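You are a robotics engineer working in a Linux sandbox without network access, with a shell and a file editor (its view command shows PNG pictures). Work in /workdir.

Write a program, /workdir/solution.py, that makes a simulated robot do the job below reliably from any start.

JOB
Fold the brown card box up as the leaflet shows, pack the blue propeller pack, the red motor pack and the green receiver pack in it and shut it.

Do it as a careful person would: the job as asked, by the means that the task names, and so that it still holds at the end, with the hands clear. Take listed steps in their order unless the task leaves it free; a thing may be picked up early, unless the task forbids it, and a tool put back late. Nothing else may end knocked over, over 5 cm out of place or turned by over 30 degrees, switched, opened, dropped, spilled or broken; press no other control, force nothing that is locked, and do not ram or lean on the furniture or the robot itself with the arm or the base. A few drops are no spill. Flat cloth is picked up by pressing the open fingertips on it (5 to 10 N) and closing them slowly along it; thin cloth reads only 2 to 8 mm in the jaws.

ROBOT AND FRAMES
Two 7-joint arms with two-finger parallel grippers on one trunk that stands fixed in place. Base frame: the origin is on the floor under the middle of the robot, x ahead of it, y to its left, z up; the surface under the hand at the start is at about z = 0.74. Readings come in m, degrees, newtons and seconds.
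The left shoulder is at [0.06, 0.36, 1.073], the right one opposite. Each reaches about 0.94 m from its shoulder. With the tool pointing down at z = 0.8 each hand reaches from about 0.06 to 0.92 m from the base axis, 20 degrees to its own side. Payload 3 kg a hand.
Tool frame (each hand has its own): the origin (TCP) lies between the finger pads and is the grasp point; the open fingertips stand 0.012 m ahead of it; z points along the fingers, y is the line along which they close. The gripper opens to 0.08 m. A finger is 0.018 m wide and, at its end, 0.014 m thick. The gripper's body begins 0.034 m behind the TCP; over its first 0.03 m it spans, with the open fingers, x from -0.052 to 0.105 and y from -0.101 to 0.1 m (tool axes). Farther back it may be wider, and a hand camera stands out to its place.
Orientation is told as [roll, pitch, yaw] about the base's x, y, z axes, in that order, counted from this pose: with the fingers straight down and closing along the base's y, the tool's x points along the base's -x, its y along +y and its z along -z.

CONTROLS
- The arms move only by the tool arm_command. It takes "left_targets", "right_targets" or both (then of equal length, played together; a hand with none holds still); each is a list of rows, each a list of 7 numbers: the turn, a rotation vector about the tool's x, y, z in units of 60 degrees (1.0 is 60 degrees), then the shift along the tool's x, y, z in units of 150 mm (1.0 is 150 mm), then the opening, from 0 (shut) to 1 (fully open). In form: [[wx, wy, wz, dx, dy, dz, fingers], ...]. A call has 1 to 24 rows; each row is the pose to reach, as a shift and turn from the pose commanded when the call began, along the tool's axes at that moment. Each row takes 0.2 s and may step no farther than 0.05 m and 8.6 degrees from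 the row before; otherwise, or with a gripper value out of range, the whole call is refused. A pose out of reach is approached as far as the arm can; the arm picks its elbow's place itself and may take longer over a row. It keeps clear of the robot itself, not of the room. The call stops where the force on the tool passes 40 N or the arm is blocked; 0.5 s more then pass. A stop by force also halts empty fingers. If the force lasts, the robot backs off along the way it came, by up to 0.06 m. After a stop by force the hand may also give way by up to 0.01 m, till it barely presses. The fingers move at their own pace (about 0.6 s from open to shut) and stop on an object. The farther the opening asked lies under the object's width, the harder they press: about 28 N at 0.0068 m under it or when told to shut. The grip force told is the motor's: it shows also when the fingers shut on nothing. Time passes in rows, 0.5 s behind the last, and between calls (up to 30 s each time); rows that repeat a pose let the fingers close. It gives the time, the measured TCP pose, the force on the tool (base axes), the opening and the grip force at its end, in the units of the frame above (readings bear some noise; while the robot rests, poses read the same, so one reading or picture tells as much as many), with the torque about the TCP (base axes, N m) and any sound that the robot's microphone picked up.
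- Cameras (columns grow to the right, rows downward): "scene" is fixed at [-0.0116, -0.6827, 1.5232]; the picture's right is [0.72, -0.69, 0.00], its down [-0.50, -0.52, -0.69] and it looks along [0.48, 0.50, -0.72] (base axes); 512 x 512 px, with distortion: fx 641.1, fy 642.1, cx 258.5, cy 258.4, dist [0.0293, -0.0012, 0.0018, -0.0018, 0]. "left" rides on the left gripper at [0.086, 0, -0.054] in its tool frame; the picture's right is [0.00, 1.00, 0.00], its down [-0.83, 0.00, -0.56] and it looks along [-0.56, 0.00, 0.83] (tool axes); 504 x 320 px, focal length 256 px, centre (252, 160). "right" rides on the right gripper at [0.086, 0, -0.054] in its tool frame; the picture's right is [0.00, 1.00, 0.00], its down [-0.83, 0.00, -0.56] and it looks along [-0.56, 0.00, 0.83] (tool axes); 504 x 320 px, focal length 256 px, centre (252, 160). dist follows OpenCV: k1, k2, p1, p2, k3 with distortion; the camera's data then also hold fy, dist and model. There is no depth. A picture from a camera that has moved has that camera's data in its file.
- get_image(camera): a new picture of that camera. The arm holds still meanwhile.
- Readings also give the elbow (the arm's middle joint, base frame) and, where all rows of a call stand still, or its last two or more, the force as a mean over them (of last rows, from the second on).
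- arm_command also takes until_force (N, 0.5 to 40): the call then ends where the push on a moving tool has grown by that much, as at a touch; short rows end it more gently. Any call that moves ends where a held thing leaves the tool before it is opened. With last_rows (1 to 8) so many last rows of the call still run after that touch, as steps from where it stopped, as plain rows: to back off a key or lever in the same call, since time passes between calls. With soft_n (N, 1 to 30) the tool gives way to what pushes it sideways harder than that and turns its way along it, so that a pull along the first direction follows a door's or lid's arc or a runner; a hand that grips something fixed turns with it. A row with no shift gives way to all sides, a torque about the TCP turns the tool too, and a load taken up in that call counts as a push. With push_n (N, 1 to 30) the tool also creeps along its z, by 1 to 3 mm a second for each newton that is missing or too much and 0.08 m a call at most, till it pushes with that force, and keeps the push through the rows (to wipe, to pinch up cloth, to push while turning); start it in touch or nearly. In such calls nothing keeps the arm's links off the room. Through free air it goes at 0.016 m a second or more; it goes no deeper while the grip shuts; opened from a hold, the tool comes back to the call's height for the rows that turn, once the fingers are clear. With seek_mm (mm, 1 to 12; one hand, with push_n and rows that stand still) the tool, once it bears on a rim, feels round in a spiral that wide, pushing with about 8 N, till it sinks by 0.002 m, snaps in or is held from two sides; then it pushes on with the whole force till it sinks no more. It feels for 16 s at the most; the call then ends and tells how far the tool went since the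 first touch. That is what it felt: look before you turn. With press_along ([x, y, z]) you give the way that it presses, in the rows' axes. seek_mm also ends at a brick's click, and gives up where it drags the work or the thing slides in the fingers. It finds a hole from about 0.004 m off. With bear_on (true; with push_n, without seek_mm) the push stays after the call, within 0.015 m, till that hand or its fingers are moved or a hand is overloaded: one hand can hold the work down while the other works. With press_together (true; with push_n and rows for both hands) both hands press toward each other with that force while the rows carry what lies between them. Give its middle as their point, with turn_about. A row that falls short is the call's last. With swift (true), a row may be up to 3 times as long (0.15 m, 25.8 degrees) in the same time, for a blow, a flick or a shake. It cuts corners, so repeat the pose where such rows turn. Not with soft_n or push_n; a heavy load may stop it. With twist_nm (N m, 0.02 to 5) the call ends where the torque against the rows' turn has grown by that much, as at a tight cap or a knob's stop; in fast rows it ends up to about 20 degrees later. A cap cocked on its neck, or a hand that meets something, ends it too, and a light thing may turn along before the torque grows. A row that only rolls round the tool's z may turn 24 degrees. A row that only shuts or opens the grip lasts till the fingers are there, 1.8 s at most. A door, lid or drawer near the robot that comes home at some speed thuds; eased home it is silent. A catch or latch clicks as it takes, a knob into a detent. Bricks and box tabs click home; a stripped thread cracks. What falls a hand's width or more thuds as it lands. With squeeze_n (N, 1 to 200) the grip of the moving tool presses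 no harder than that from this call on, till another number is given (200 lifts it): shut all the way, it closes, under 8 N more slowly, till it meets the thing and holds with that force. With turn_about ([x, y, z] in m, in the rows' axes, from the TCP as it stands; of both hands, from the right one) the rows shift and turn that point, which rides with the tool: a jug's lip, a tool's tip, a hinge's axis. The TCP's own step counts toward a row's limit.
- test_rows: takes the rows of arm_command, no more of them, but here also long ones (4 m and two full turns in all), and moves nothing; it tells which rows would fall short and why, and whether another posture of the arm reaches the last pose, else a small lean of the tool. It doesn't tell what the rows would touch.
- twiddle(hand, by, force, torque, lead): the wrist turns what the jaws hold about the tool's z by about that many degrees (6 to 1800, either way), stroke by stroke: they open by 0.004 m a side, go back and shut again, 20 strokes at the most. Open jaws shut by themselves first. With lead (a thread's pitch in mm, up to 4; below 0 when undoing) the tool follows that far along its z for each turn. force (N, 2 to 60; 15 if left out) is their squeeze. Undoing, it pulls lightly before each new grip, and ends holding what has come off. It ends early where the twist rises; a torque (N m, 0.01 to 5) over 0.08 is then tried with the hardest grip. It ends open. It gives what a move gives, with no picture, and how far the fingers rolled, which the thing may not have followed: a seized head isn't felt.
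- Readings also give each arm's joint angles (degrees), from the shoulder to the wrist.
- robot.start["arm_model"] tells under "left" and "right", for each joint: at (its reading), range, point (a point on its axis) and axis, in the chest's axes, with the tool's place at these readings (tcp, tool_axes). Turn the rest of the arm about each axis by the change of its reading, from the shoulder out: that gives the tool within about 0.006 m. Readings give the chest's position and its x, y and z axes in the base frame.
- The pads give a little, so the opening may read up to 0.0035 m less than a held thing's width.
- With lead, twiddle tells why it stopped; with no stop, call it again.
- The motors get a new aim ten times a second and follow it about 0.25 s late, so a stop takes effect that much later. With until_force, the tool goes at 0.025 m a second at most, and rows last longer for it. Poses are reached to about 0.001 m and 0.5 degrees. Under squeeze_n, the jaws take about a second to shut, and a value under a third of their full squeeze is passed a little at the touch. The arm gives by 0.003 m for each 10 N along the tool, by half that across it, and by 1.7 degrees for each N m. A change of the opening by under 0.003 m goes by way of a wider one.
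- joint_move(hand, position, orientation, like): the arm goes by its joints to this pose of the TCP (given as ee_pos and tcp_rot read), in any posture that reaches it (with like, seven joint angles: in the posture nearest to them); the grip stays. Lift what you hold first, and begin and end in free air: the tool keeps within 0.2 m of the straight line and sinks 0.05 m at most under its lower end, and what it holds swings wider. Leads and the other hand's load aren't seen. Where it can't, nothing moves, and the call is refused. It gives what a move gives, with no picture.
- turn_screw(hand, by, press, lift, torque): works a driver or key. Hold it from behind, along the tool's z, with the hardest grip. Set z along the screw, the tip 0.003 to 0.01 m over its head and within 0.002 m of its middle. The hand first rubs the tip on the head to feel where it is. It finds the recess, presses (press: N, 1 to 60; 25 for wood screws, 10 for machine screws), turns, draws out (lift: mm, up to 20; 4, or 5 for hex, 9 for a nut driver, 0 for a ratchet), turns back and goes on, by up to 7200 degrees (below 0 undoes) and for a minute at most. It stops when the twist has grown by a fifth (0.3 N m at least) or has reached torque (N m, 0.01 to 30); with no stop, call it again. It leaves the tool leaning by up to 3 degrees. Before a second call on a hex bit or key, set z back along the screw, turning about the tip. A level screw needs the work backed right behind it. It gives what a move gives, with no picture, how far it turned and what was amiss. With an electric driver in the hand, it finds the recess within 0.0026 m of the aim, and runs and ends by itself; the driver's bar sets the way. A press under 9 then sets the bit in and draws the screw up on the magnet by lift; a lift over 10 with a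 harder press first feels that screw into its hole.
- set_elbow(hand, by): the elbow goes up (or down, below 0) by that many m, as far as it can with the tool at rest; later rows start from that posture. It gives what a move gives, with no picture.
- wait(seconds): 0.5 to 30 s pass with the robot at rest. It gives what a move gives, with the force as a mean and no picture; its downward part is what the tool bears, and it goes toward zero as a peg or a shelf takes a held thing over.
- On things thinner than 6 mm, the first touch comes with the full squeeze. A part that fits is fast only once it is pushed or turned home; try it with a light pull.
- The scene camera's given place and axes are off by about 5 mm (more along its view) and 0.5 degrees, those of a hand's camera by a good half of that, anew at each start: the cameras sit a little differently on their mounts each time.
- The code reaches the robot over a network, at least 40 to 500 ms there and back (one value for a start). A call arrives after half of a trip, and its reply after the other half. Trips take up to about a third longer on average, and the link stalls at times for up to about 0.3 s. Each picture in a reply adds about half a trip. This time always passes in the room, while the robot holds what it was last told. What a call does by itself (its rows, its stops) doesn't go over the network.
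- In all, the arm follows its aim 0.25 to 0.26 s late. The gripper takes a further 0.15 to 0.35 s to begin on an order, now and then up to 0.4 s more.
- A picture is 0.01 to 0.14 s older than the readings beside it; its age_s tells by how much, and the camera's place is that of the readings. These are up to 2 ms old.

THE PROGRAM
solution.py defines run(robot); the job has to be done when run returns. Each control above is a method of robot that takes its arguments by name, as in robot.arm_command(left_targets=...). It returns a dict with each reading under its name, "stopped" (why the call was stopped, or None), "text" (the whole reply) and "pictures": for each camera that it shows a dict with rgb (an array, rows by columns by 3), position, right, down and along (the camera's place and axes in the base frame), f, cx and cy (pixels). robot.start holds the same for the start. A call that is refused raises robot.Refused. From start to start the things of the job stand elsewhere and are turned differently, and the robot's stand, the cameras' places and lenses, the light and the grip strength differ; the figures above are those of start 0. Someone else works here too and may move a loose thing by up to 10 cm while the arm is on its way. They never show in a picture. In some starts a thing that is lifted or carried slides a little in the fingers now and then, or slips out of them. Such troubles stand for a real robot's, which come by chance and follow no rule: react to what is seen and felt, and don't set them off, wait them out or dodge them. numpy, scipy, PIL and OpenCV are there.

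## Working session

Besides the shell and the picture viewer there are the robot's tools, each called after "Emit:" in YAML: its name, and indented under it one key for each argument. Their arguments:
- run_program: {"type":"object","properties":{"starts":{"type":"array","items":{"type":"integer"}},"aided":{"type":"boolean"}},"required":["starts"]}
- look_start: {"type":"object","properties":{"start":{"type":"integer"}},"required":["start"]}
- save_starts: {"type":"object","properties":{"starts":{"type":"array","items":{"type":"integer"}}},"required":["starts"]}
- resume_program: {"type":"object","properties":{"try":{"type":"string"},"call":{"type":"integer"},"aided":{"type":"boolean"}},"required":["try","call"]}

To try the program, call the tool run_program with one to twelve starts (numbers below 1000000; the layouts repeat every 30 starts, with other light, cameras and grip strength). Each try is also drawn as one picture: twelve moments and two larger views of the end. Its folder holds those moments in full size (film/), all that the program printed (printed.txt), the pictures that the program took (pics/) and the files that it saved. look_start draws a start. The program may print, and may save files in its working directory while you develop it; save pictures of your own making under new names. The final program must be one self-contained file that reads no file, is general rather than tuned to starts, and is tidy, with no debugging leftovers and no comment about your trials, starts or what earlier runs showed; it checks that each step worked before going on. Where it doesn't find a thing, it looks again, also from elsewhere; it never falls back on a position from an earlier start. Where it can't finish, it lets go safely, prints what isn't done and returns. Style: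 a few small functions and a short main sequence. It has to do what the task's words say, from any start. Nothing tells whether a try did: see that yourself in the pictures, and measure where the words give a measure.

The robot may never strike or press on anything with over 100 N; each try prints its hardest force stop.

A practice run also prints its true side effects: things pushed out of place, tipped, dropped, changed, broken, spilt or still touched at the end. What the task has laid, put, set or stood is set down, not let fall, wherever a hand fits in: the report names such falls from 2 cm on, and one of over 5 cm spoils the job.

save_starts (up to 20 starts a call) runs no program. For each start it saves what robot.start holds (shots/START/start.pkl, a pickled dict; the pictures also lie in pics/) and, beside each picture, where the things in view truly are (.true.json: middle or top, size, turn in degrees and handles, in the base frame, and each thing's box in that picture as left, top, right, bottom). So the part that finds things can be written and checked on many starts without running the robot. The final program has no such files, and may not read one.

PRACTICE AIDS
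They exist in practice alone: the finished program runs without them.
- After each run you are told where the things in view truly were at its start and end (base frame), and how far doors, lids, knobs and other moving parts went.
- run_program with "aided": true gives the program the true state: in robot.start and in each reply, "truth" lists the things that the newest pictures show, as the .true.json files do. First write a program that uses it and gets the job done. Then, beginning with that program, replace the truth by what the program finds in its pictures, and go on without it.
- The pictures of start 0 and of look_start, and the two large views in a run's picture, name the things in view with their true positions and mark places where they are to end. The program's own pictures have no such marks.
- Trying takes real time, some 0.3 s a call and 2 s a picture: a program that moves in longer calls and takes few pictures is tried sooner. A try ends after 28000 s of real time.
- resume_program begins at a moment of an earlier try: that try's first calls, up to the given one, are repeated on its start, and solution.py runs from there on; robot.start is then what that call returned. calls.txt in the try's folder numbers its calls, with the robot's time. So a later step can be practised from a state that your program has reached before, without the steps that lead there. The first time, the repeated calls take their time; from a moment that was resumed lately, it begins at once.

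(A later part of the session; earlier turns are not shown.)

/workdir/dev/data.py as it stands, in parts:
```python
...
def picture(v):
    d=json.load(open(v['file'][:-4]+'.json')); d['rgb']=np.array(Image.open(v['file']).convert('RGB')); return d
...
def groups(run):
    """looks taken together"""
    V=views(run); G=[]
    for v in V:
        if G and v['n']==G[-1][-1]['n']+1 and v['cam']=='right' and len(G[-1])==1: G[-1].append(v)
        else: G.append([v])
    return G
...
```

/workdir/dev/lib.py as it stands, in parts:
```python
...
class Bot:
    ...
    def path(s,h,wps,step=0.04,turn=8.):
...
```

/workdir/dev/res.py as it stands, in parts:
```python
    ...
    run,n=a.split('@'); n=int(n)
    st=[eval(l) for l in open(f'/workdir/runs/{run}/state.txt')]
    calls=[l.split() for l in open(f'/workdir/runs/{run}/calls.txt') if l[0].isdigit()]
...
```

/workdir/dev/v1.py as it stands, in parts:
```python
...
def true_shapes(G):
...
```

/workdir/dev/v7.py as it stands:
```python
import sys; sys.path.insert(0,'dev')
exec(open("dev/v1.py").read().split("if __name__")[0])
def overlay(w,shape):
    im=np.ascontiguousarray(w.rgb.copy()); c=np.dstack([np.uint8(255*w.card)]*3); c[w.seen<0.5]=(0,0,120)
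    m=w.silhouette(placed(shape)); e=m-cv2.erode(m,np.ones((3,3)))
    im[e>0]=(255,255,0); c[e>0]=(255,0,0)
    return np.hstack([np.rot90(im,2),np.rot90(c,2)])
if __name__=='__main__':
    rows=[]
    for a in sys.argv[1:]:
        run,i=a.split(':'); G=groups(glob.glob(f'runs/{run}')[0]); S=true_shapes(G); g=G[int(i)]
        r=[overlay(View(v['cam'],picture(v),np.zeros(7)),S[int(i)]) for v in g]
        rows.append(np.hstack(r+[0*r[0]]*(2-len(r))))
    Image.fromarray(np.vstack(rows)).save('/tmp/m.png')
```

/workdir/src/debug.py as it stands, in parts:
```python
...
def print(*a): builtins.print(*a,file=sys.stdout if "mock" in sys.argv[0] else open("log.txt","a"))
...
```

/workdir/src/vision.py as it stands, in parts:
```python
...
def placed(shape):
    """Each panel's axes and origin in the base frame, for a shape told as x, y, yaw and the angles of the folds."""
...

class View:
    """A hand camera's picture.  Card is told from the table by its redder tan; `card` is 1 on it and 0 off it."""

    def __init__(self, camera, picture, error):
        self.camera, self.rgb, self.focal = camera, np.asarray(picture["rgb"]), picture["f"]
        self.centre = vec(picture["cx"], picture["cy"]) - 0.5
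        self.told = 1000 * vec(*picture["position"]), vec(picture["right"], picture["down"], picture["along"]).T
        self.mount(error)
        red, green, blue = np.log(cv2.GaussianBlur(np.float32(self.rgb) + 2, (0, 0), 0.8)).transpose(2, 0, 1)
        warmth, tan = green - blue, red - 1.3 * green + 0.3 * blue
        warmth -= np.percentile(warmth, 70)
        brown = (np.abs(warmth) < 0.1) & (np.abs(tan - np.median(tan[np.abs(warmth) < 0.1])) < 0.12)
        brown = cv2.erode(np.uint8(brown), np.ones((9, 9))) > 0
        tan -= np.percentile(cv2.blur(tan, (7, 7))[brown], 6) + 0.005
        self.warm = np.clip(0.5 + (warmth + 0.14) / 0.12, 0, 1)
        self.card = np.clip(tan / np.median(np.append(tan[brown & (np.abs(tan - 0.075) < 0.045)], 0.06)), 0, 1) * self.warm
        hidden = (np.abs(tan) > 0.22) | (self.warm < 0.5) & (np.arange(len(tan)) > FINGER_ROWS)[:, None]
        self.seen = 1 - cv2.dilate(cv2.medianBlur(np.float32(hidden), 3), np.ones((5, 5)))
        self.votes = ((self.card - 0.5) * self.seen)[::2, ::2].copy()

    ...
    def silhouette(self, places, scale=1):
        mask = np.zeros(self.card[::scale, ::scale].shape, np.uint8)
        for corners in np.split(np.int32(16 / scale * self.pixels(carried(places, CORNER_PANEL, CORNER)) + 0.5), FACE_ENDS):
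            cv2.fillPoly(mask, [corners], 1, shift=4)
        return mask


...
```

View /tmp/m.png

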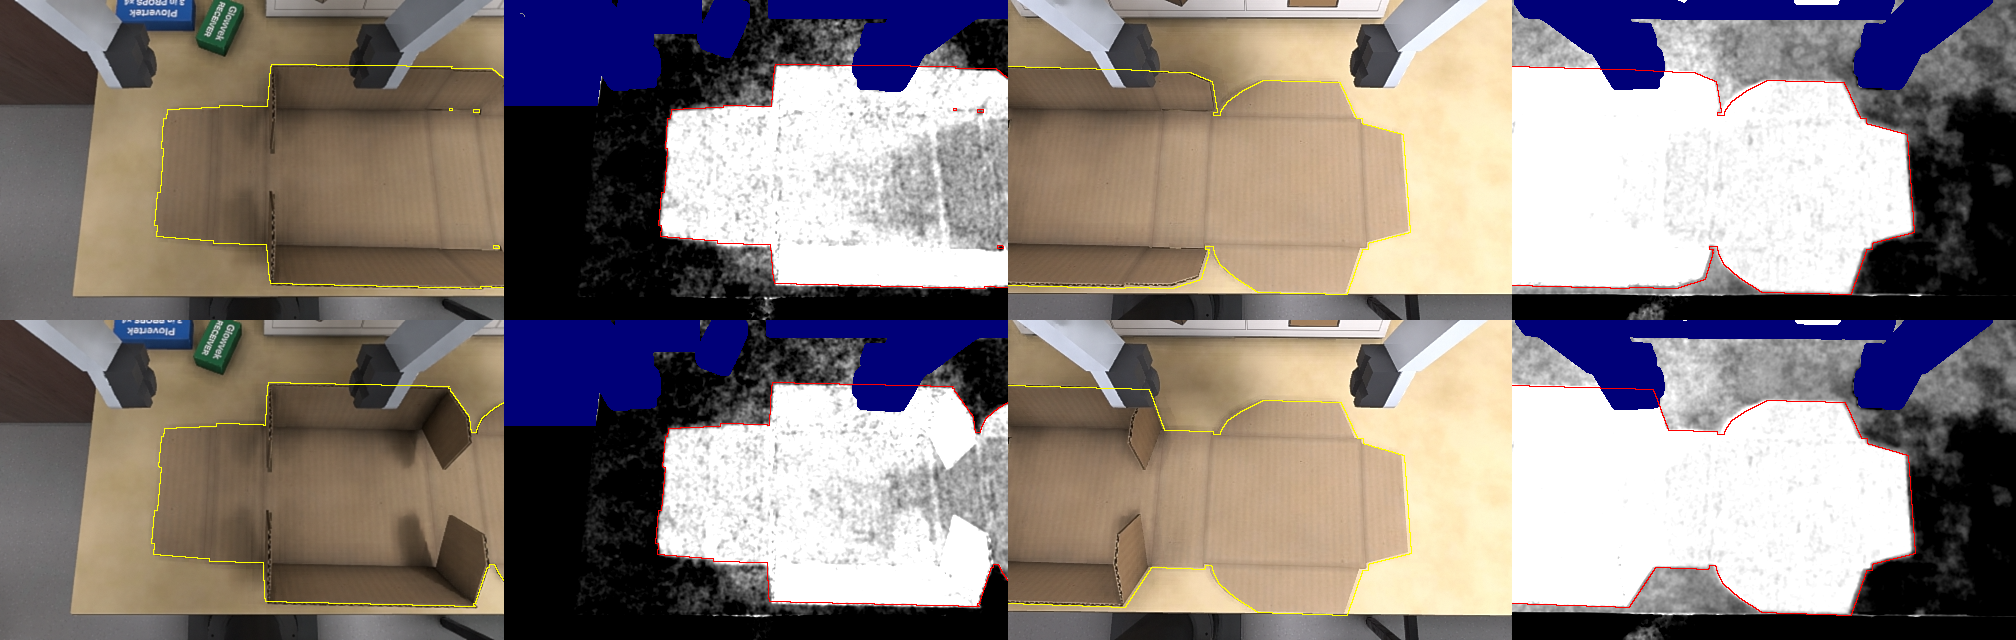

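```bash
cd /workdir; cat dev/v1.py | head -40; cat dev/v6.py; python3 -c "import matplotlib; print(matplotlib.__version__)"; ls -d runs/*/views.jsonl | tr '\n' ' '
```

```text
import sys; sys.path.insert(0,'dev')
from data import *
for f in ('motion','fold','vision'): exec(open(f'src/{f}.py').read())
def true_shapes(G):
    fold=dict.fromkeys(FOLDS,0.); out=[]
    for g in G:
        T=truth_of(g)
        if isinstance(g[0]['tag'][1],dict): fold.update(g[0]['tag'][1])
        fold.update({k:v['now'] for k,v in T.items() if k in fold})
        try: p=true_pose(T)
        except Exception: p=out[-1][:3]
        if not np.isfinite(p).all(): p=out[-1][:3]
        out.append(np.r_[p,[fold[k] for k in FOLDS]])
    return out
def sil(view,shape):
    m=np.zeros(view.rgb.shape[:2],np.uint8)
    for p,a,o in zip(PANELS.values(),*placed(shape)):
        for z in (0,CARD): cv2.fillPoly(m,[np.int32(np.round(16*view.pixels(np.c_[p.corners,np.full(len(p.corners),z)]@a.T+o)))],1,shift=4)
    return m
if __name__=='__main__':
  np.set_printoptions(precision=3,suppress=True,linewidth=200)
  for s in (2,3,9,10,15,19,23,27):
    G=groups(f'runs/089_start{s}'); S=true_shapes(G); R={'left':[],'right':[]}
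    for g,sh in zip(G,S):
        if g[0]['tag'][0]=='pack': continue
        for v in g:
            w=View(v['cam'],picture(v)); m=sil(w,sh); k=np.ones((15,15),np.uint8)
            ins=cv2.erode(m,k)>0; ring=(cv2.dilate(m,np.ones((45,45),np.uint8))>0)&(cv2.dilate(m,k)==0)
            ins[215:]=0; ring[215:]=0; ring&=w.warmth>0.15
            if ins.sum()>500: R[v['cam']].append([np.median(w.tan[ins]),np.median(w.tan[ring]),np.median(w.warmth[ins]),np.median(w.warmth[ring]),np.subtract(*np.percentile(w.tan[ring],[84,16]))/2,np.percentile(w.tan[ins],5),np.percentile(w.tan[ins],95)])
    for c in R: A=np.array(R[c]); print(s,c[0],np.median(A,0),'range card',A[:,0].min().round(3),A[:,0].max().round(3),'table',A[:,1].min().round(3),A[:,1].max().round(3))
import sys,time; sys.path.insert(0,'dev')
exec(open("dev/v1.py").read().split("if __name__")[0])
np.set_printoptions(precision=1,suppress=True,linewidth=200)
Pack = namedtuple("Pack", "name size berth channel purity")
PACKS = (Pack("green receiver pack", (58, 34, 17), (-28, 26), 1, 0.2), Pack("red motor pack", (44, 40, 20), (33, 26), 0, 0.5),
         Pack("blue propeller pack", (84, 34, 18), (0, -37), 2, 0.27))
class Replay:
    def look(s,c): return picture(s.g[HANDS.index(c)])
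_r=refine
def refine(*a):
    global FIT; r=_r(*a); FIT=r[2]; return r
def ab(k): return ''.join(w[0] for w in k.split())
for run in sys.argv[1:]:
    G=groups(run); S=true_shapes(G); A=Replay(); e=Eyes(A); V=[]; t=time.time()
    for g in G[:3]: A.g=g; V+=e.views()
    print(run,e.find_things(V[:2]),e.find_things(V),(e.shape-S[2])[:3],e.leaflet.origin,len(e.packs),round(time.time()-t,1))
    for i,(g,T) in enumerate(zip(G,S)):
        if i<3 or g[0]['tag'][0]=='pack': continue
        A.g=g; t=time.time(); ex=dict(g[0]['tag'][1])
        if ex.get('front wall')==58: ex={'front wall':47,'wall top':17,'inner wall':4}
        ok=e.see_box(ex,[v['cam'] for v in g]); d=e.shape-T
        bad=[f"{ab(k)}{a:.0f}/{b:.0f}" for k,a,b in zip(FOLDS,e.shape[3:],T[3:]) if abs(a-b)>(3 if k in ex else 6) and k in truth_of(g) and not (ab(k) in('wt','iw') and e.box.fold['front wall']>80)]
        if not ok or FIT<0.8 or np.abs(d[:2]).max()>1.5 or bad: print('  ',i,ok,round(FIT,2),d[:3],[ab(k) for k in ex],*bad,round(time.time()-t,1))
runs/089_start10/views.jsonl runs/089_start15/views.jsonl runs/089_start19/views.jsonl runs/089_start2/views.jsonl runs/089_start23/views.jsonl runs/089_start27/views.jsonl runs/089_start3/views.jsonl runs/089_start9/views.jsonl runs/090_start3/views.jsonl runs/091_start3/views.jsonl runs/092_start3/views.jsonl runs/093_start3/views.jsonl runs/094_start3/views.jsonl runs/097_start3/views.jsonl runs/098_start3/views.jsonl runs/099_start3/views.jsonl runs/100_start13/views.jsonl runs/100_start15/views.jsonl runs/100_start19/views.jsonl runs/100_start23/views.jsonl runs/100_start27/views.jsonl runs/100_start3/views.jsonl runs/100_start6/views.jsonl runs/100_start9/views.jsonl runs/101_start9/views.jsonl Traceback (most recent call last):
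  File "<string>", line 1, in <module>
    import matplotlib; print(matplotlib.__version__)
    ^^^^^^^^^^^^^^^^^
ModuleNotFoundError: No module named 'matplotlib'
```

```bash
cd /workdir; cat > dev/v8.py <<'E'
import sys; sys.path.insert(0,'dev')
exec(open("dev/v1.py").read().split("if __name__")[0])
tiles=[]
for a in sys.argv[1:]:
    run,i=a.split(':'); G=groups(f'runs/{run}'); S=true_shapes(G); g=G[int(i)]
    for v in g:
        w=View(v['cam'],picture(v),np.zeros(7)); m=w.silhouette(placed(S[int(i)])); k=np.ones((9,9),np.uint8)
        r,gr,b=np.log(cv2.GaussianBlur(np.float32(w.rgb)+2,(0,0),1.5)).transpose(2,0,1)
        tan=r-1.3*gr+0.3*b; ok=(w.seen>.9)&(w.warm>.9)
        ins=(cv2.erode(m,k)>0)&ok; out=(cv2.dilate(m,k)==0)&ok&(cv2.dilate(m,np.ones((121,121),np.uint8))>0)
        im=np.full((250,330,3),255,np.uint8); t0=np.median(tan[out])
        for mask,col in ((ins,0),(out,2)):
            H,_,_=np.histogram2d((0.16-(tan[mask]-t0))/0.22*250,(gr[mask]-3.6)/2*330,[np.arange(251),np.arange(331)])
            d=np.uint8(np.clip(70*np.log1p(H),0,255))
            for c in range(3):
                if c!=col: im[...,c]=np.minimum(im[...,c],255-d)
        cv2.putText(im,a+v['cam'][0],(3,12),0,0.4,(0,0,0)); im[0]=0; im[:,0]=0
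        tiles.append(im)
while len(tiles)%4: tiles.append(0*tiles[0])
Image.fromarray(np.vstack([np.hstack(tiles[i:i+4]) for i in range(0,len(tiles),4)])).save('/tmp/m.png')
E
python3 dev/v8.py 100_start13:19 100_start3:16 100_start9:16 100_start19:14 100_start23:14 100_start27:18 100_start6:16 100_start15:20
```

```text
Traceback (most recent call last):
  File "/workdir/dev/v8.py", line 5, in <module>
    run,i=a.split(':'); G=groups(f'runs/{run}'); S=true_shapes(G); g=G[int(i)]
                                                                     ~^^^^^^^^
IndexError: list index out of range
```

View /tmp/m.png

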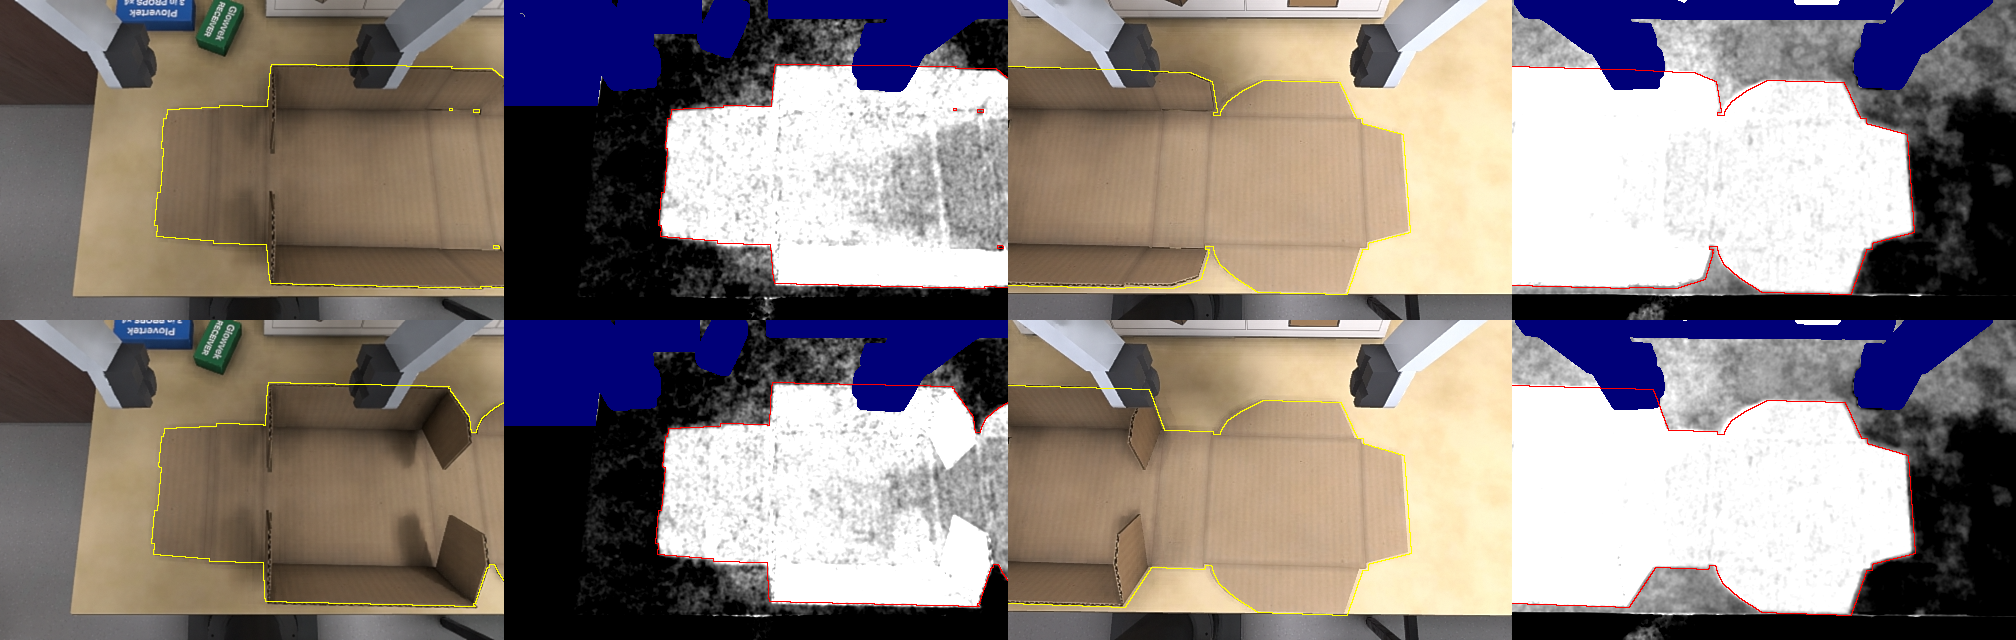

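```bash
cd /workdir; python3 dev/v8.py 100_start13:19 100_start3:13 100_start9:13 100_start19:12 100_start23:12 100_start27:16 100_start6:14 100_start15:20
```

```text
(no output)
```

View /tmp/m.png

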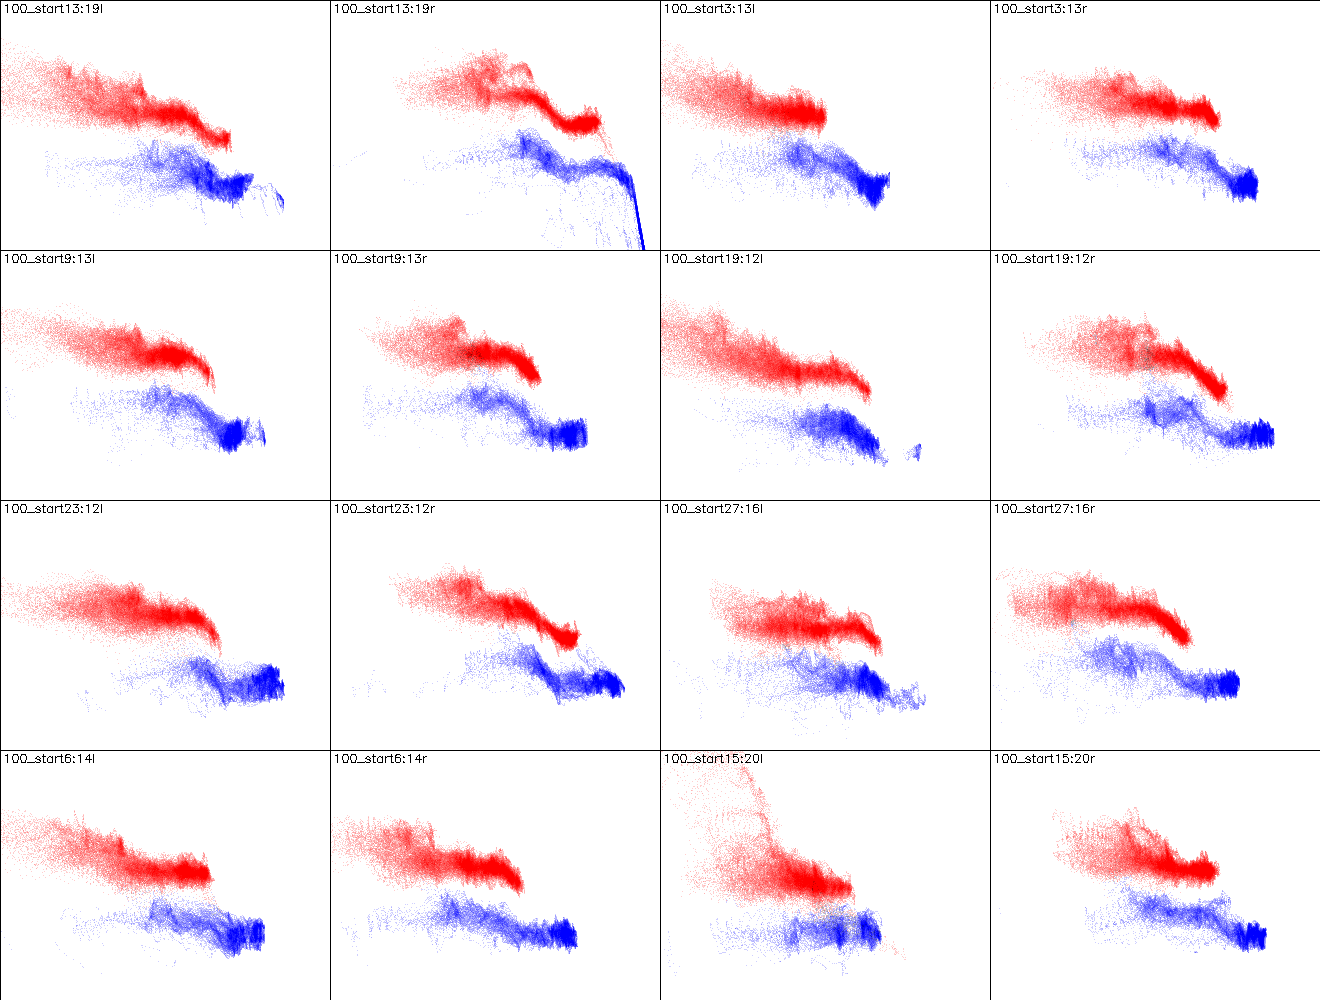

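```bash
cd /workdir; cat > dev/v9.py <<'E'
# card map error near the true silhouette
import sys,pickle,os; sys.path.insert(0,'dev')
exec(open("dev/v1.py").read().split("if __name__")[0])
R=[]
for run in sys.argv[1:]:
    G=groups(run); S=true_shapes(G); E=[]
    for i,(g,sh) in enumerate(zip(G,S)):
        if g[0]['tag'][0]=='pack' or i%2: continue
        for v in g:
            w=View(v['cam'],picture(v),np.zeros(7)); m=w.silhouette(placed(sh)); k=np.ones((11,11),np.uint8)
            ok=(w.seen>.9)&(w.warm>.9)
            ins=(cv2.erode(m,k)>0)&ok; out=(cv2.dilate(m,k)==0)&ok&(cv2.dilate(m,np.ones((61,61),np.uint8))>0)
            E.append((np.mean(w.card[ins]<0.5),np.mean(w.card[out]>0.5),np.mean(1-w.card[ins]),np.mean(w.card[out]),i,v['cam'][0]))
    A=np.array([e[:4] for e in E]); print(run[5:],'mean',np.nanmean(A,0).round(3),'worst card',max(E)[0].round(2),*max(E)[4:],'table',*(lambda e:(e[1].round(2),*e[4:]))(max(E,key=lambda e:e[1])))
E
python3 dev/v9.py runs/100_* runs/089_start{2,10}
python3 - <<'E'
p='/workdir/src/vision.py'; s=open(p).read()
a=s.index('        brown = (np.abs(warmth)'); b=s.index('        hidden = ')
s=s[:a]+'''        brown = (np.abs(warmth) < 0.1) & (np.abs(tan - np.median(tan[np.abs(warmth) < 0.1])) < 0.12) & (self.rgb[..., 0] < 250)
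        tan, span = over_table(tan, green, cv2.erode(np.uint8(brown), np.ones((9, 9))) > 0)
        self.warm = np.clip(0.5 + (warmth + 0.14) / 0.12, 0, 1)
        self.card = np.clip(tan / span, 0, 1) * self.warm
'''+s[b:]
s=s.replace('''class View:''','''def over_table(tan, brightness, brown):
    """How much redder each pixel is than the table at the same brightness, and how much redder card is."""
    levels, smooth = np.int32(20 * brightness), cv2.blur(tan, (5, 5))[brown]
    table, span = np.full(120, np.percentile(smooth, 6) + 0.01), 0.06
    for _ in range(5):
        above = smooth - table[levels[brown]]
        sums = [gaussian_filter1d(np.bincount(levels[brown], part, 120), 1.5) for part in (above - span * (above > span / 2), above * 0 + 1)]
        table += sums[0] / (sums[1] + 5)
    return tan - table[levels], span


class View:''')
open(p,'w').write(s)
E
echo; python3 dev/v9.py runs/100_* runs/089_start{2,10}
```

```text
100_start13 mean [0.002 0.128 0.055 0.199] worst card 0.01 16 l table 0.4 22 r
100_start15 mean [0.006 0.04  0.06  0.124] worst card 0.02 18 l table 0.17 24 l
100_start19 mean [0.001 0.04  0.058 0.163] worst card 0.0 8 r table 0.08 6 r
100_start23 mean [0.003 0.02  0.078 0.101] worst card 0.01 8 l table 0.06 6 r
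100_start27 mean [0.002 0.046 0.062 0.138] worst card 0.01 10 l table 0.11 28 l
100_start3 mean [0.001 0.048 0.039 0.167] worst card 0.0 34 l table 0.1 10 r
100_start6 mean [0.003 0.015 0.053 0.114] worst card 0.06 22 r table 0.04 10 r
100_start9 mean [0.001 0.047 0.051 0.119] worst card 0.01 0 l table 0.1 10 r
089_start2 mean [0.001 0.017 0.045 0.155] worst card 0.0 8 l table 0.04 8 r
089_start10 mean [0.001 0.045 0.043 0.164] worst card 0.01 18 l table 0.11 12 r

100_start13 mean [0.002 0.012 0.077 0.13 ] worst card 0.0 24 l table 0.05 14 l
100_start15 mean [0.012 0.044 0.089 0.158] worst card 0.06 18 l table 0.17 24 l
100_start19 mean [0.003 0.011 0.079 0.105] worst card 0.01 18 l table 0.04 8 r
100_start23 mean [0.002 0.018 0.054 0.112] worst card 0.0 12 l table 0.04 0 l
100_start27 mean [0.007 0.027 0.09  0.116] worst card 0.03 28 l table 0.09 2 l
100_start3 mean [0.004 0.018 0.068 0.103] worst card 0.01 34 l table 0.07 34 l
100_start6 mean [0.006 0.009 0.075 0.098] worst card 0.06 22 r table 0.03 10 l
100_start9 mean [0.002 0.017 0.058 0.104] worst card 0.01 16 l table 0.03 0 r
089_start2 mean [0.006 0.008 0.073 0.094] worst card 0.02 26 l table 0.04 6 l
089_start10 mean [0.004 0.022 0.067 0.111] worst card 0.02 32 l table 0.09 12 l
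```

```bash
cd /workdir; python3 - <<'E'
p='/workdir/src/vision.py'; s=open(p).read()
s=s.replace('''        sums = [gaussian_filter1d(np.bincount(levels[brown], part, 120), 1.5) for part in (above - span * (above > span / 2), above * 0 + 1)]
        table += sums[0] / (sums[1] + 5)
''','''        card = above > span / 2
        span = np.clip((above @ card + 0.06) / (card.sum() + 1) - above @ ~card / ((~card).sum() + 1), 0.045, 0.08)
        total, count = (gaussian_filter1d(np.bincount(levels[brown], part, 120), 1.5) for part in (above - span * card, np.ones(len(card))))
        table += total / (count + 5)
''')
open(p,'w').write(s)
p='/workdir/dev/v6.py'; s=open(p).read()
s=s.replace("V=[]; t=","V=[]; FS=[]; ER=[]; t=").replace("d=e.shape-T\n","d=e.shape-T; FS.append(FIT); ER.append(d[:3])\n")
s+="    print('   fits',np.percentile(FS,[0,10,50]).round(2).tolist(),'err',np.median(ER,0),np.std(ER,0))\n"
s=s.replace("np.abs(d[:2]).max()>1.5","np.abs(d[:2]).max()>2").replace("(3 if k in ex else 6)","(5 if k in ex else 8)")
open(p,'w').write(s)
E
python3 dev/v9.py runs/100_* runs/089_start{2,10}; (python3 dev/v6.py runs/100_start{13,15,19,23,27} > /tmp/a.txt 2>&1 &  python3 dev/v6.py runs/100_start{3,6,9} runs/089_start{2,10} > /tmp/b.txt 2>&1; wait); cat /tmp/a.txt /tmp/b.txt
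```

```text
100_start13 mean [0.005 0.004 0.063 0.068] worst card 0.02 24 l table 0.01 14 l
100_start15 mean [0.025 0.027 0.084 0.107] worst card 0.12 24 l table 0.17 24 l
100_start19 mean [0.008 0.004 0.069 0.073] worst card 0.02 18 r table 0.02 10 r
100_start23 mean [0.004 0.006 0.057 0.083] worst card 0.01 12 l table 0.04 0 l
100_start27 mean [0.015 0.02  0.077 0.083] worst card 0.05 34 l table 0.08 28 l
100_start3 mean [0.007 0.009 0.068 0.082] worst card 0.02 22 l table 0.07 34 l
100_start6 mean [0.014 0.003 0.074 0.07 ] worst card 0.07 22 r table 0.01 2 l
100_start9 mean [0.004 0.007 0.059 0.08 ] worst card 0.01 16 l table 0.03 0 r
089_start2 mean [0.013 0.003 0.075 0.07 ] worst card 0.03 18 r table 0.01 6 l
089_start10 mean [0.008 0.011 0.069 0.089] worst card 0.03 32 l table 0.06 34 l
runs/100_start13 True True [0.6 0.4 0.1] [ 554. -216.  740.] 3 2.9
   20 True 0.96 [ 0.8 -0.2  0.1] ['fs'] nfe90/72 0.4
   21 True 0.86 [ 0.8 -0.1  0.1] [] nfe90/72 0.5
   22 True 0.9 [ 0.5 -0.3 -0. ] ['fs'] nfe90/70 0.5
   23 True 0.91 [ 0.5 -0.   0.1] [] nfe90/70 0.6
   24 True 0.92 [ 0.5 -0.1  0. ] [] nfe90/70 0.5
   25 True 0.92 [ 0.7 -0.4 -0. ] [] nfe90/70 0.4
   fits [0.86, 0.9, 0.95] err [ 0.5 -0.1  0.1] [0.3 0.2 0.1]
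runs/100_start15 True True [-0.4  1.2  0.1] [ 552.5 -267.   740. ] 3 3.2
   18 True 0.92 [-0.2  1.2  0.1] ['nfe'] nfe67/89 0.5
   23 True 0.87 [-0.4  1.   0.2] ['fw', 'wt', 'iw'] wt25/17 0.5
   24 True 0.82 [-0.5  0.9  0.2] ['fw', 'wt', 'iw', 'fs', 'ns'] fw58/49 iw0/8 0.6
   fits [0.82, 0.85, 0.91] err [-0.3  1.2  0.1] [0.2 0.2 0.1]
runs/100_start19 True True [-0.5  0.1 -0.2] [ 702.5 -123.   740. ] 3 3.2
   32 True 0.89 [ 2.2  0.  -0.1] ['bw', 'l', 'f'] 0.5
   fits [0.89, 0.9, 0.94] err [-0.4  0.2 -0.2] [0.6 0.3 0.1]
runs/100_start23 True True [-0.4  0.7  0.1] [ 552.5 -117.   740. ] 3 2.7
   13 True 0.92 [-0.1  0.4  0.1] ['fw', 'wt', 'iw', 'fs', 'ns'] fw60/52 iw6/66 0.6
   fits [0.92, 0.93, 0.96] err [-0.5  0.7  0.1] [0.2 0.1 0.1]
runs/100_start27 True True [-0.5  0.2  0.1] [ 603.5 -270.   740. ] 3 2.8
   23 True 0.89 [-0.1  0.1 -0.1] ['fw'] fw16/21 0.4
   37 True 0.75 [-1.1 -1.8  0.2] [] 0.4
   40 True 0.76 [ 0.1 -1.9  0.3] [] 0.4
   44 True 0.76 [-1.1 -2.3  0.8] [] 0.4
   fits [0.75, 0.79, 0.89] err [-0.5  0.   0.1] [0.3 0.7 0.2]
runs/100_start3 True True [0.6 0.6 0. ] [ 653. -162.  740.] 3 2.9
   20 True 0.94 [ 0.3  0.2 -0. ] ['fw'] nbe92/84 0.4
   34 True 0.96 [ 2.8 -0.6  0.4] ['bw', 'l'] 0.3
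   35 True 0.87 [3.5 0.3 0.2] ['bw', 'l', 'f'] 0.7
   fits [0.87, 0.9, 0.96] err [ 0.4  0.4 -0. ] [0.8 0.3 0.1]
runs/100_start6 True True [-0.5 -0.2  0.1] [ 653. -117.  740.] 3 3.0
   28 True 0.72 [-0.8 -1.2  0.2] [] 0.4
   32 True 0.76 [-1.4 -1.6  0.2] [] 0.4
   35 True 0.76 [-1.4 -2.4  0.2] [] 0.4
   37 True 0.75 [-1.3 -1.8  0.6] [] 0.4
   fits [0.72, 0.76, 0.94] err [-0.6  0.   0. ] [0.4 0.7 0.1]
runs/100_start9 True True [-0.2  0.3 -0.1] [ 653. -267.  740.] 3 2.8
   15 True 0.97 [ 0.4  0.3 -0.1] ['fw', 'wt', 'iw'] wt21/12 iw4/11 0.5
   16 True 0.89 [-0.   0.  -0.1] ['fw', 'wt', 'iw', 'fs', 'ns'] fw43/49 wt77/34 iw95/67 fbe93/75 0.5
   fits [0.89, 0.89, 0.97] err [ 0.   0.2 -0.1] [0.2 0.1 0. ]
runs/089_start2 True True [0.  0.7 0. ] [603.5 -66.  740. ] 3 2.8
   15 True 0.96 [-0.3  0.8  0.2] ['fw'] fw15/21 0.6
   fits [0.85, 0.9, 0.95] err [-0.1  0.8  0. ] [0.4 0.4 0.1]
runs/089_start10 True True [-0.7  0.1 -0.1] [ 539. -201.  740.] 3 3.1
   33 True 0.9 [-1.8  3.1  0.2] ['bw', 'l', 'f'] l18/25 f71/64 fw51/90 4.9
   34 True 0.75 [-0.8 -0.2  0. ] ['bw', 'l'] f71/47 fw51/90 0.3
   35 True 0.83 [-3.1  0.   0.1] ['bw', 'l', 'f'] l104/92 f71/88 fw51/89 0.5
   fits [0.75, 0.85, 0.93] err [-0.6  0.1 -0. ] [0.5 0.6 0.1]
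```

```bash
cd /workdir; python3 dev/v7.py 100_start6:28 100_start27:37 089_start10:33; grep SEE runs/100_start6/log.txt | cut -c1-200 | sed -n '18,34p'
```

```text
SEE[184] box True 0.9 [469.4 -34.1  -1.8] err [-0.8  0.3  0.1] fw22/24 G[196 212] R[ 35 266] B[145 260]
SEE[207] box True 0.91 [476.6 -33.9  -2.3] err [-0.8  0.4 -0.1] nw20 G[187 214] R[ 25 266] B[135 261]
SEE[218] box True 0.89 [478.9 -34.4  -3.7] err [ 0.1  0.3 -0.2] fw90/89 nbe92/85 G[180 218] R[ 17 267] B[127 264]
SEE[228] box True 0.92 [482.6 -35.   -4.1] err [-0.3  0.5 -0. ] nw90/90 nbe92/85 G[174 220] R[ 11 267] B[121 266]
SEE[240] box True 0.89 [483.1 -34.2  -4.1] err [-0.8  0.9 -0.1] bw0 nbe92/85 G[174 219] R[ 10 267] B[120 265]
SEE[254] box True 0.93 [484.4 -33.6  -4.2] err [-0.2  0.6 -0.1] bw0 nbe92/85 G[172 219] R[  9 266] B[119 264]
SEE[265] box True 0.88 [485.2 -33.1  -4.3] err [-0.   1.1  0.1] bw12 G[171 219] R[  8 266] B[118 264]
SEE[280] box True 0.92 [485.  -33.9  -4.3] err [-0.7  0.7 -0. ] bw32/31 f49/49 G[171 220] R[  8 266] B[117 265]
SEE[283] green True [485.  -33.9  -4.3] err [-0.8  0.7 -0.2] G[171 220] R[  8 266] B[117 265]
SEE[292] green True [485.  -33.9  -4.3] err [-1.2 -8.9  0.6] G[-26  27]![ 3.6 -0.2] R[  8 266] B[117 265]
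SEE[295] box True 0.83 [485.4 -26.1  -4.8] err [-0.8 -0.9  0.2] G[-29  18] R[  5 258] B[115 258]
SEE[298] green True [485.4 -26.1  -4.8] err [-0.8 -1.1  0.1] G[-26  19]![ 3.  -0.2] R[  5 258] B[115 258]
SEE[305] box True 0.78 [485.4 -21.5  -5. ] err [-1.6 -1.5  0.4] G[-29  18] R[  5 255] B[115 254]
SEE[308] green True [485.4 -21.5  -5. ] err [-1.4 -1.5  0.5] G[-25  19]![ 4.2 -0.6] R[  5 255] B[115 254]
SEE[315] box True 0.73 [485.1 -16.4  -5.3] err [-1.5 -0.7  0.3] G[-28  18] R[  5 249] B[114 249]
SEE[318] green True [485.1 -16.4  -5.3] err [-1.5 -0.8  0.4] G[-26  18] R[  5 249] B[114 249]
SEE[327] green True [485.1 -16.4  -5.3] err [-1.9 -9.   0.7] G[-25  27] R[  5 249] B[114 249]
```

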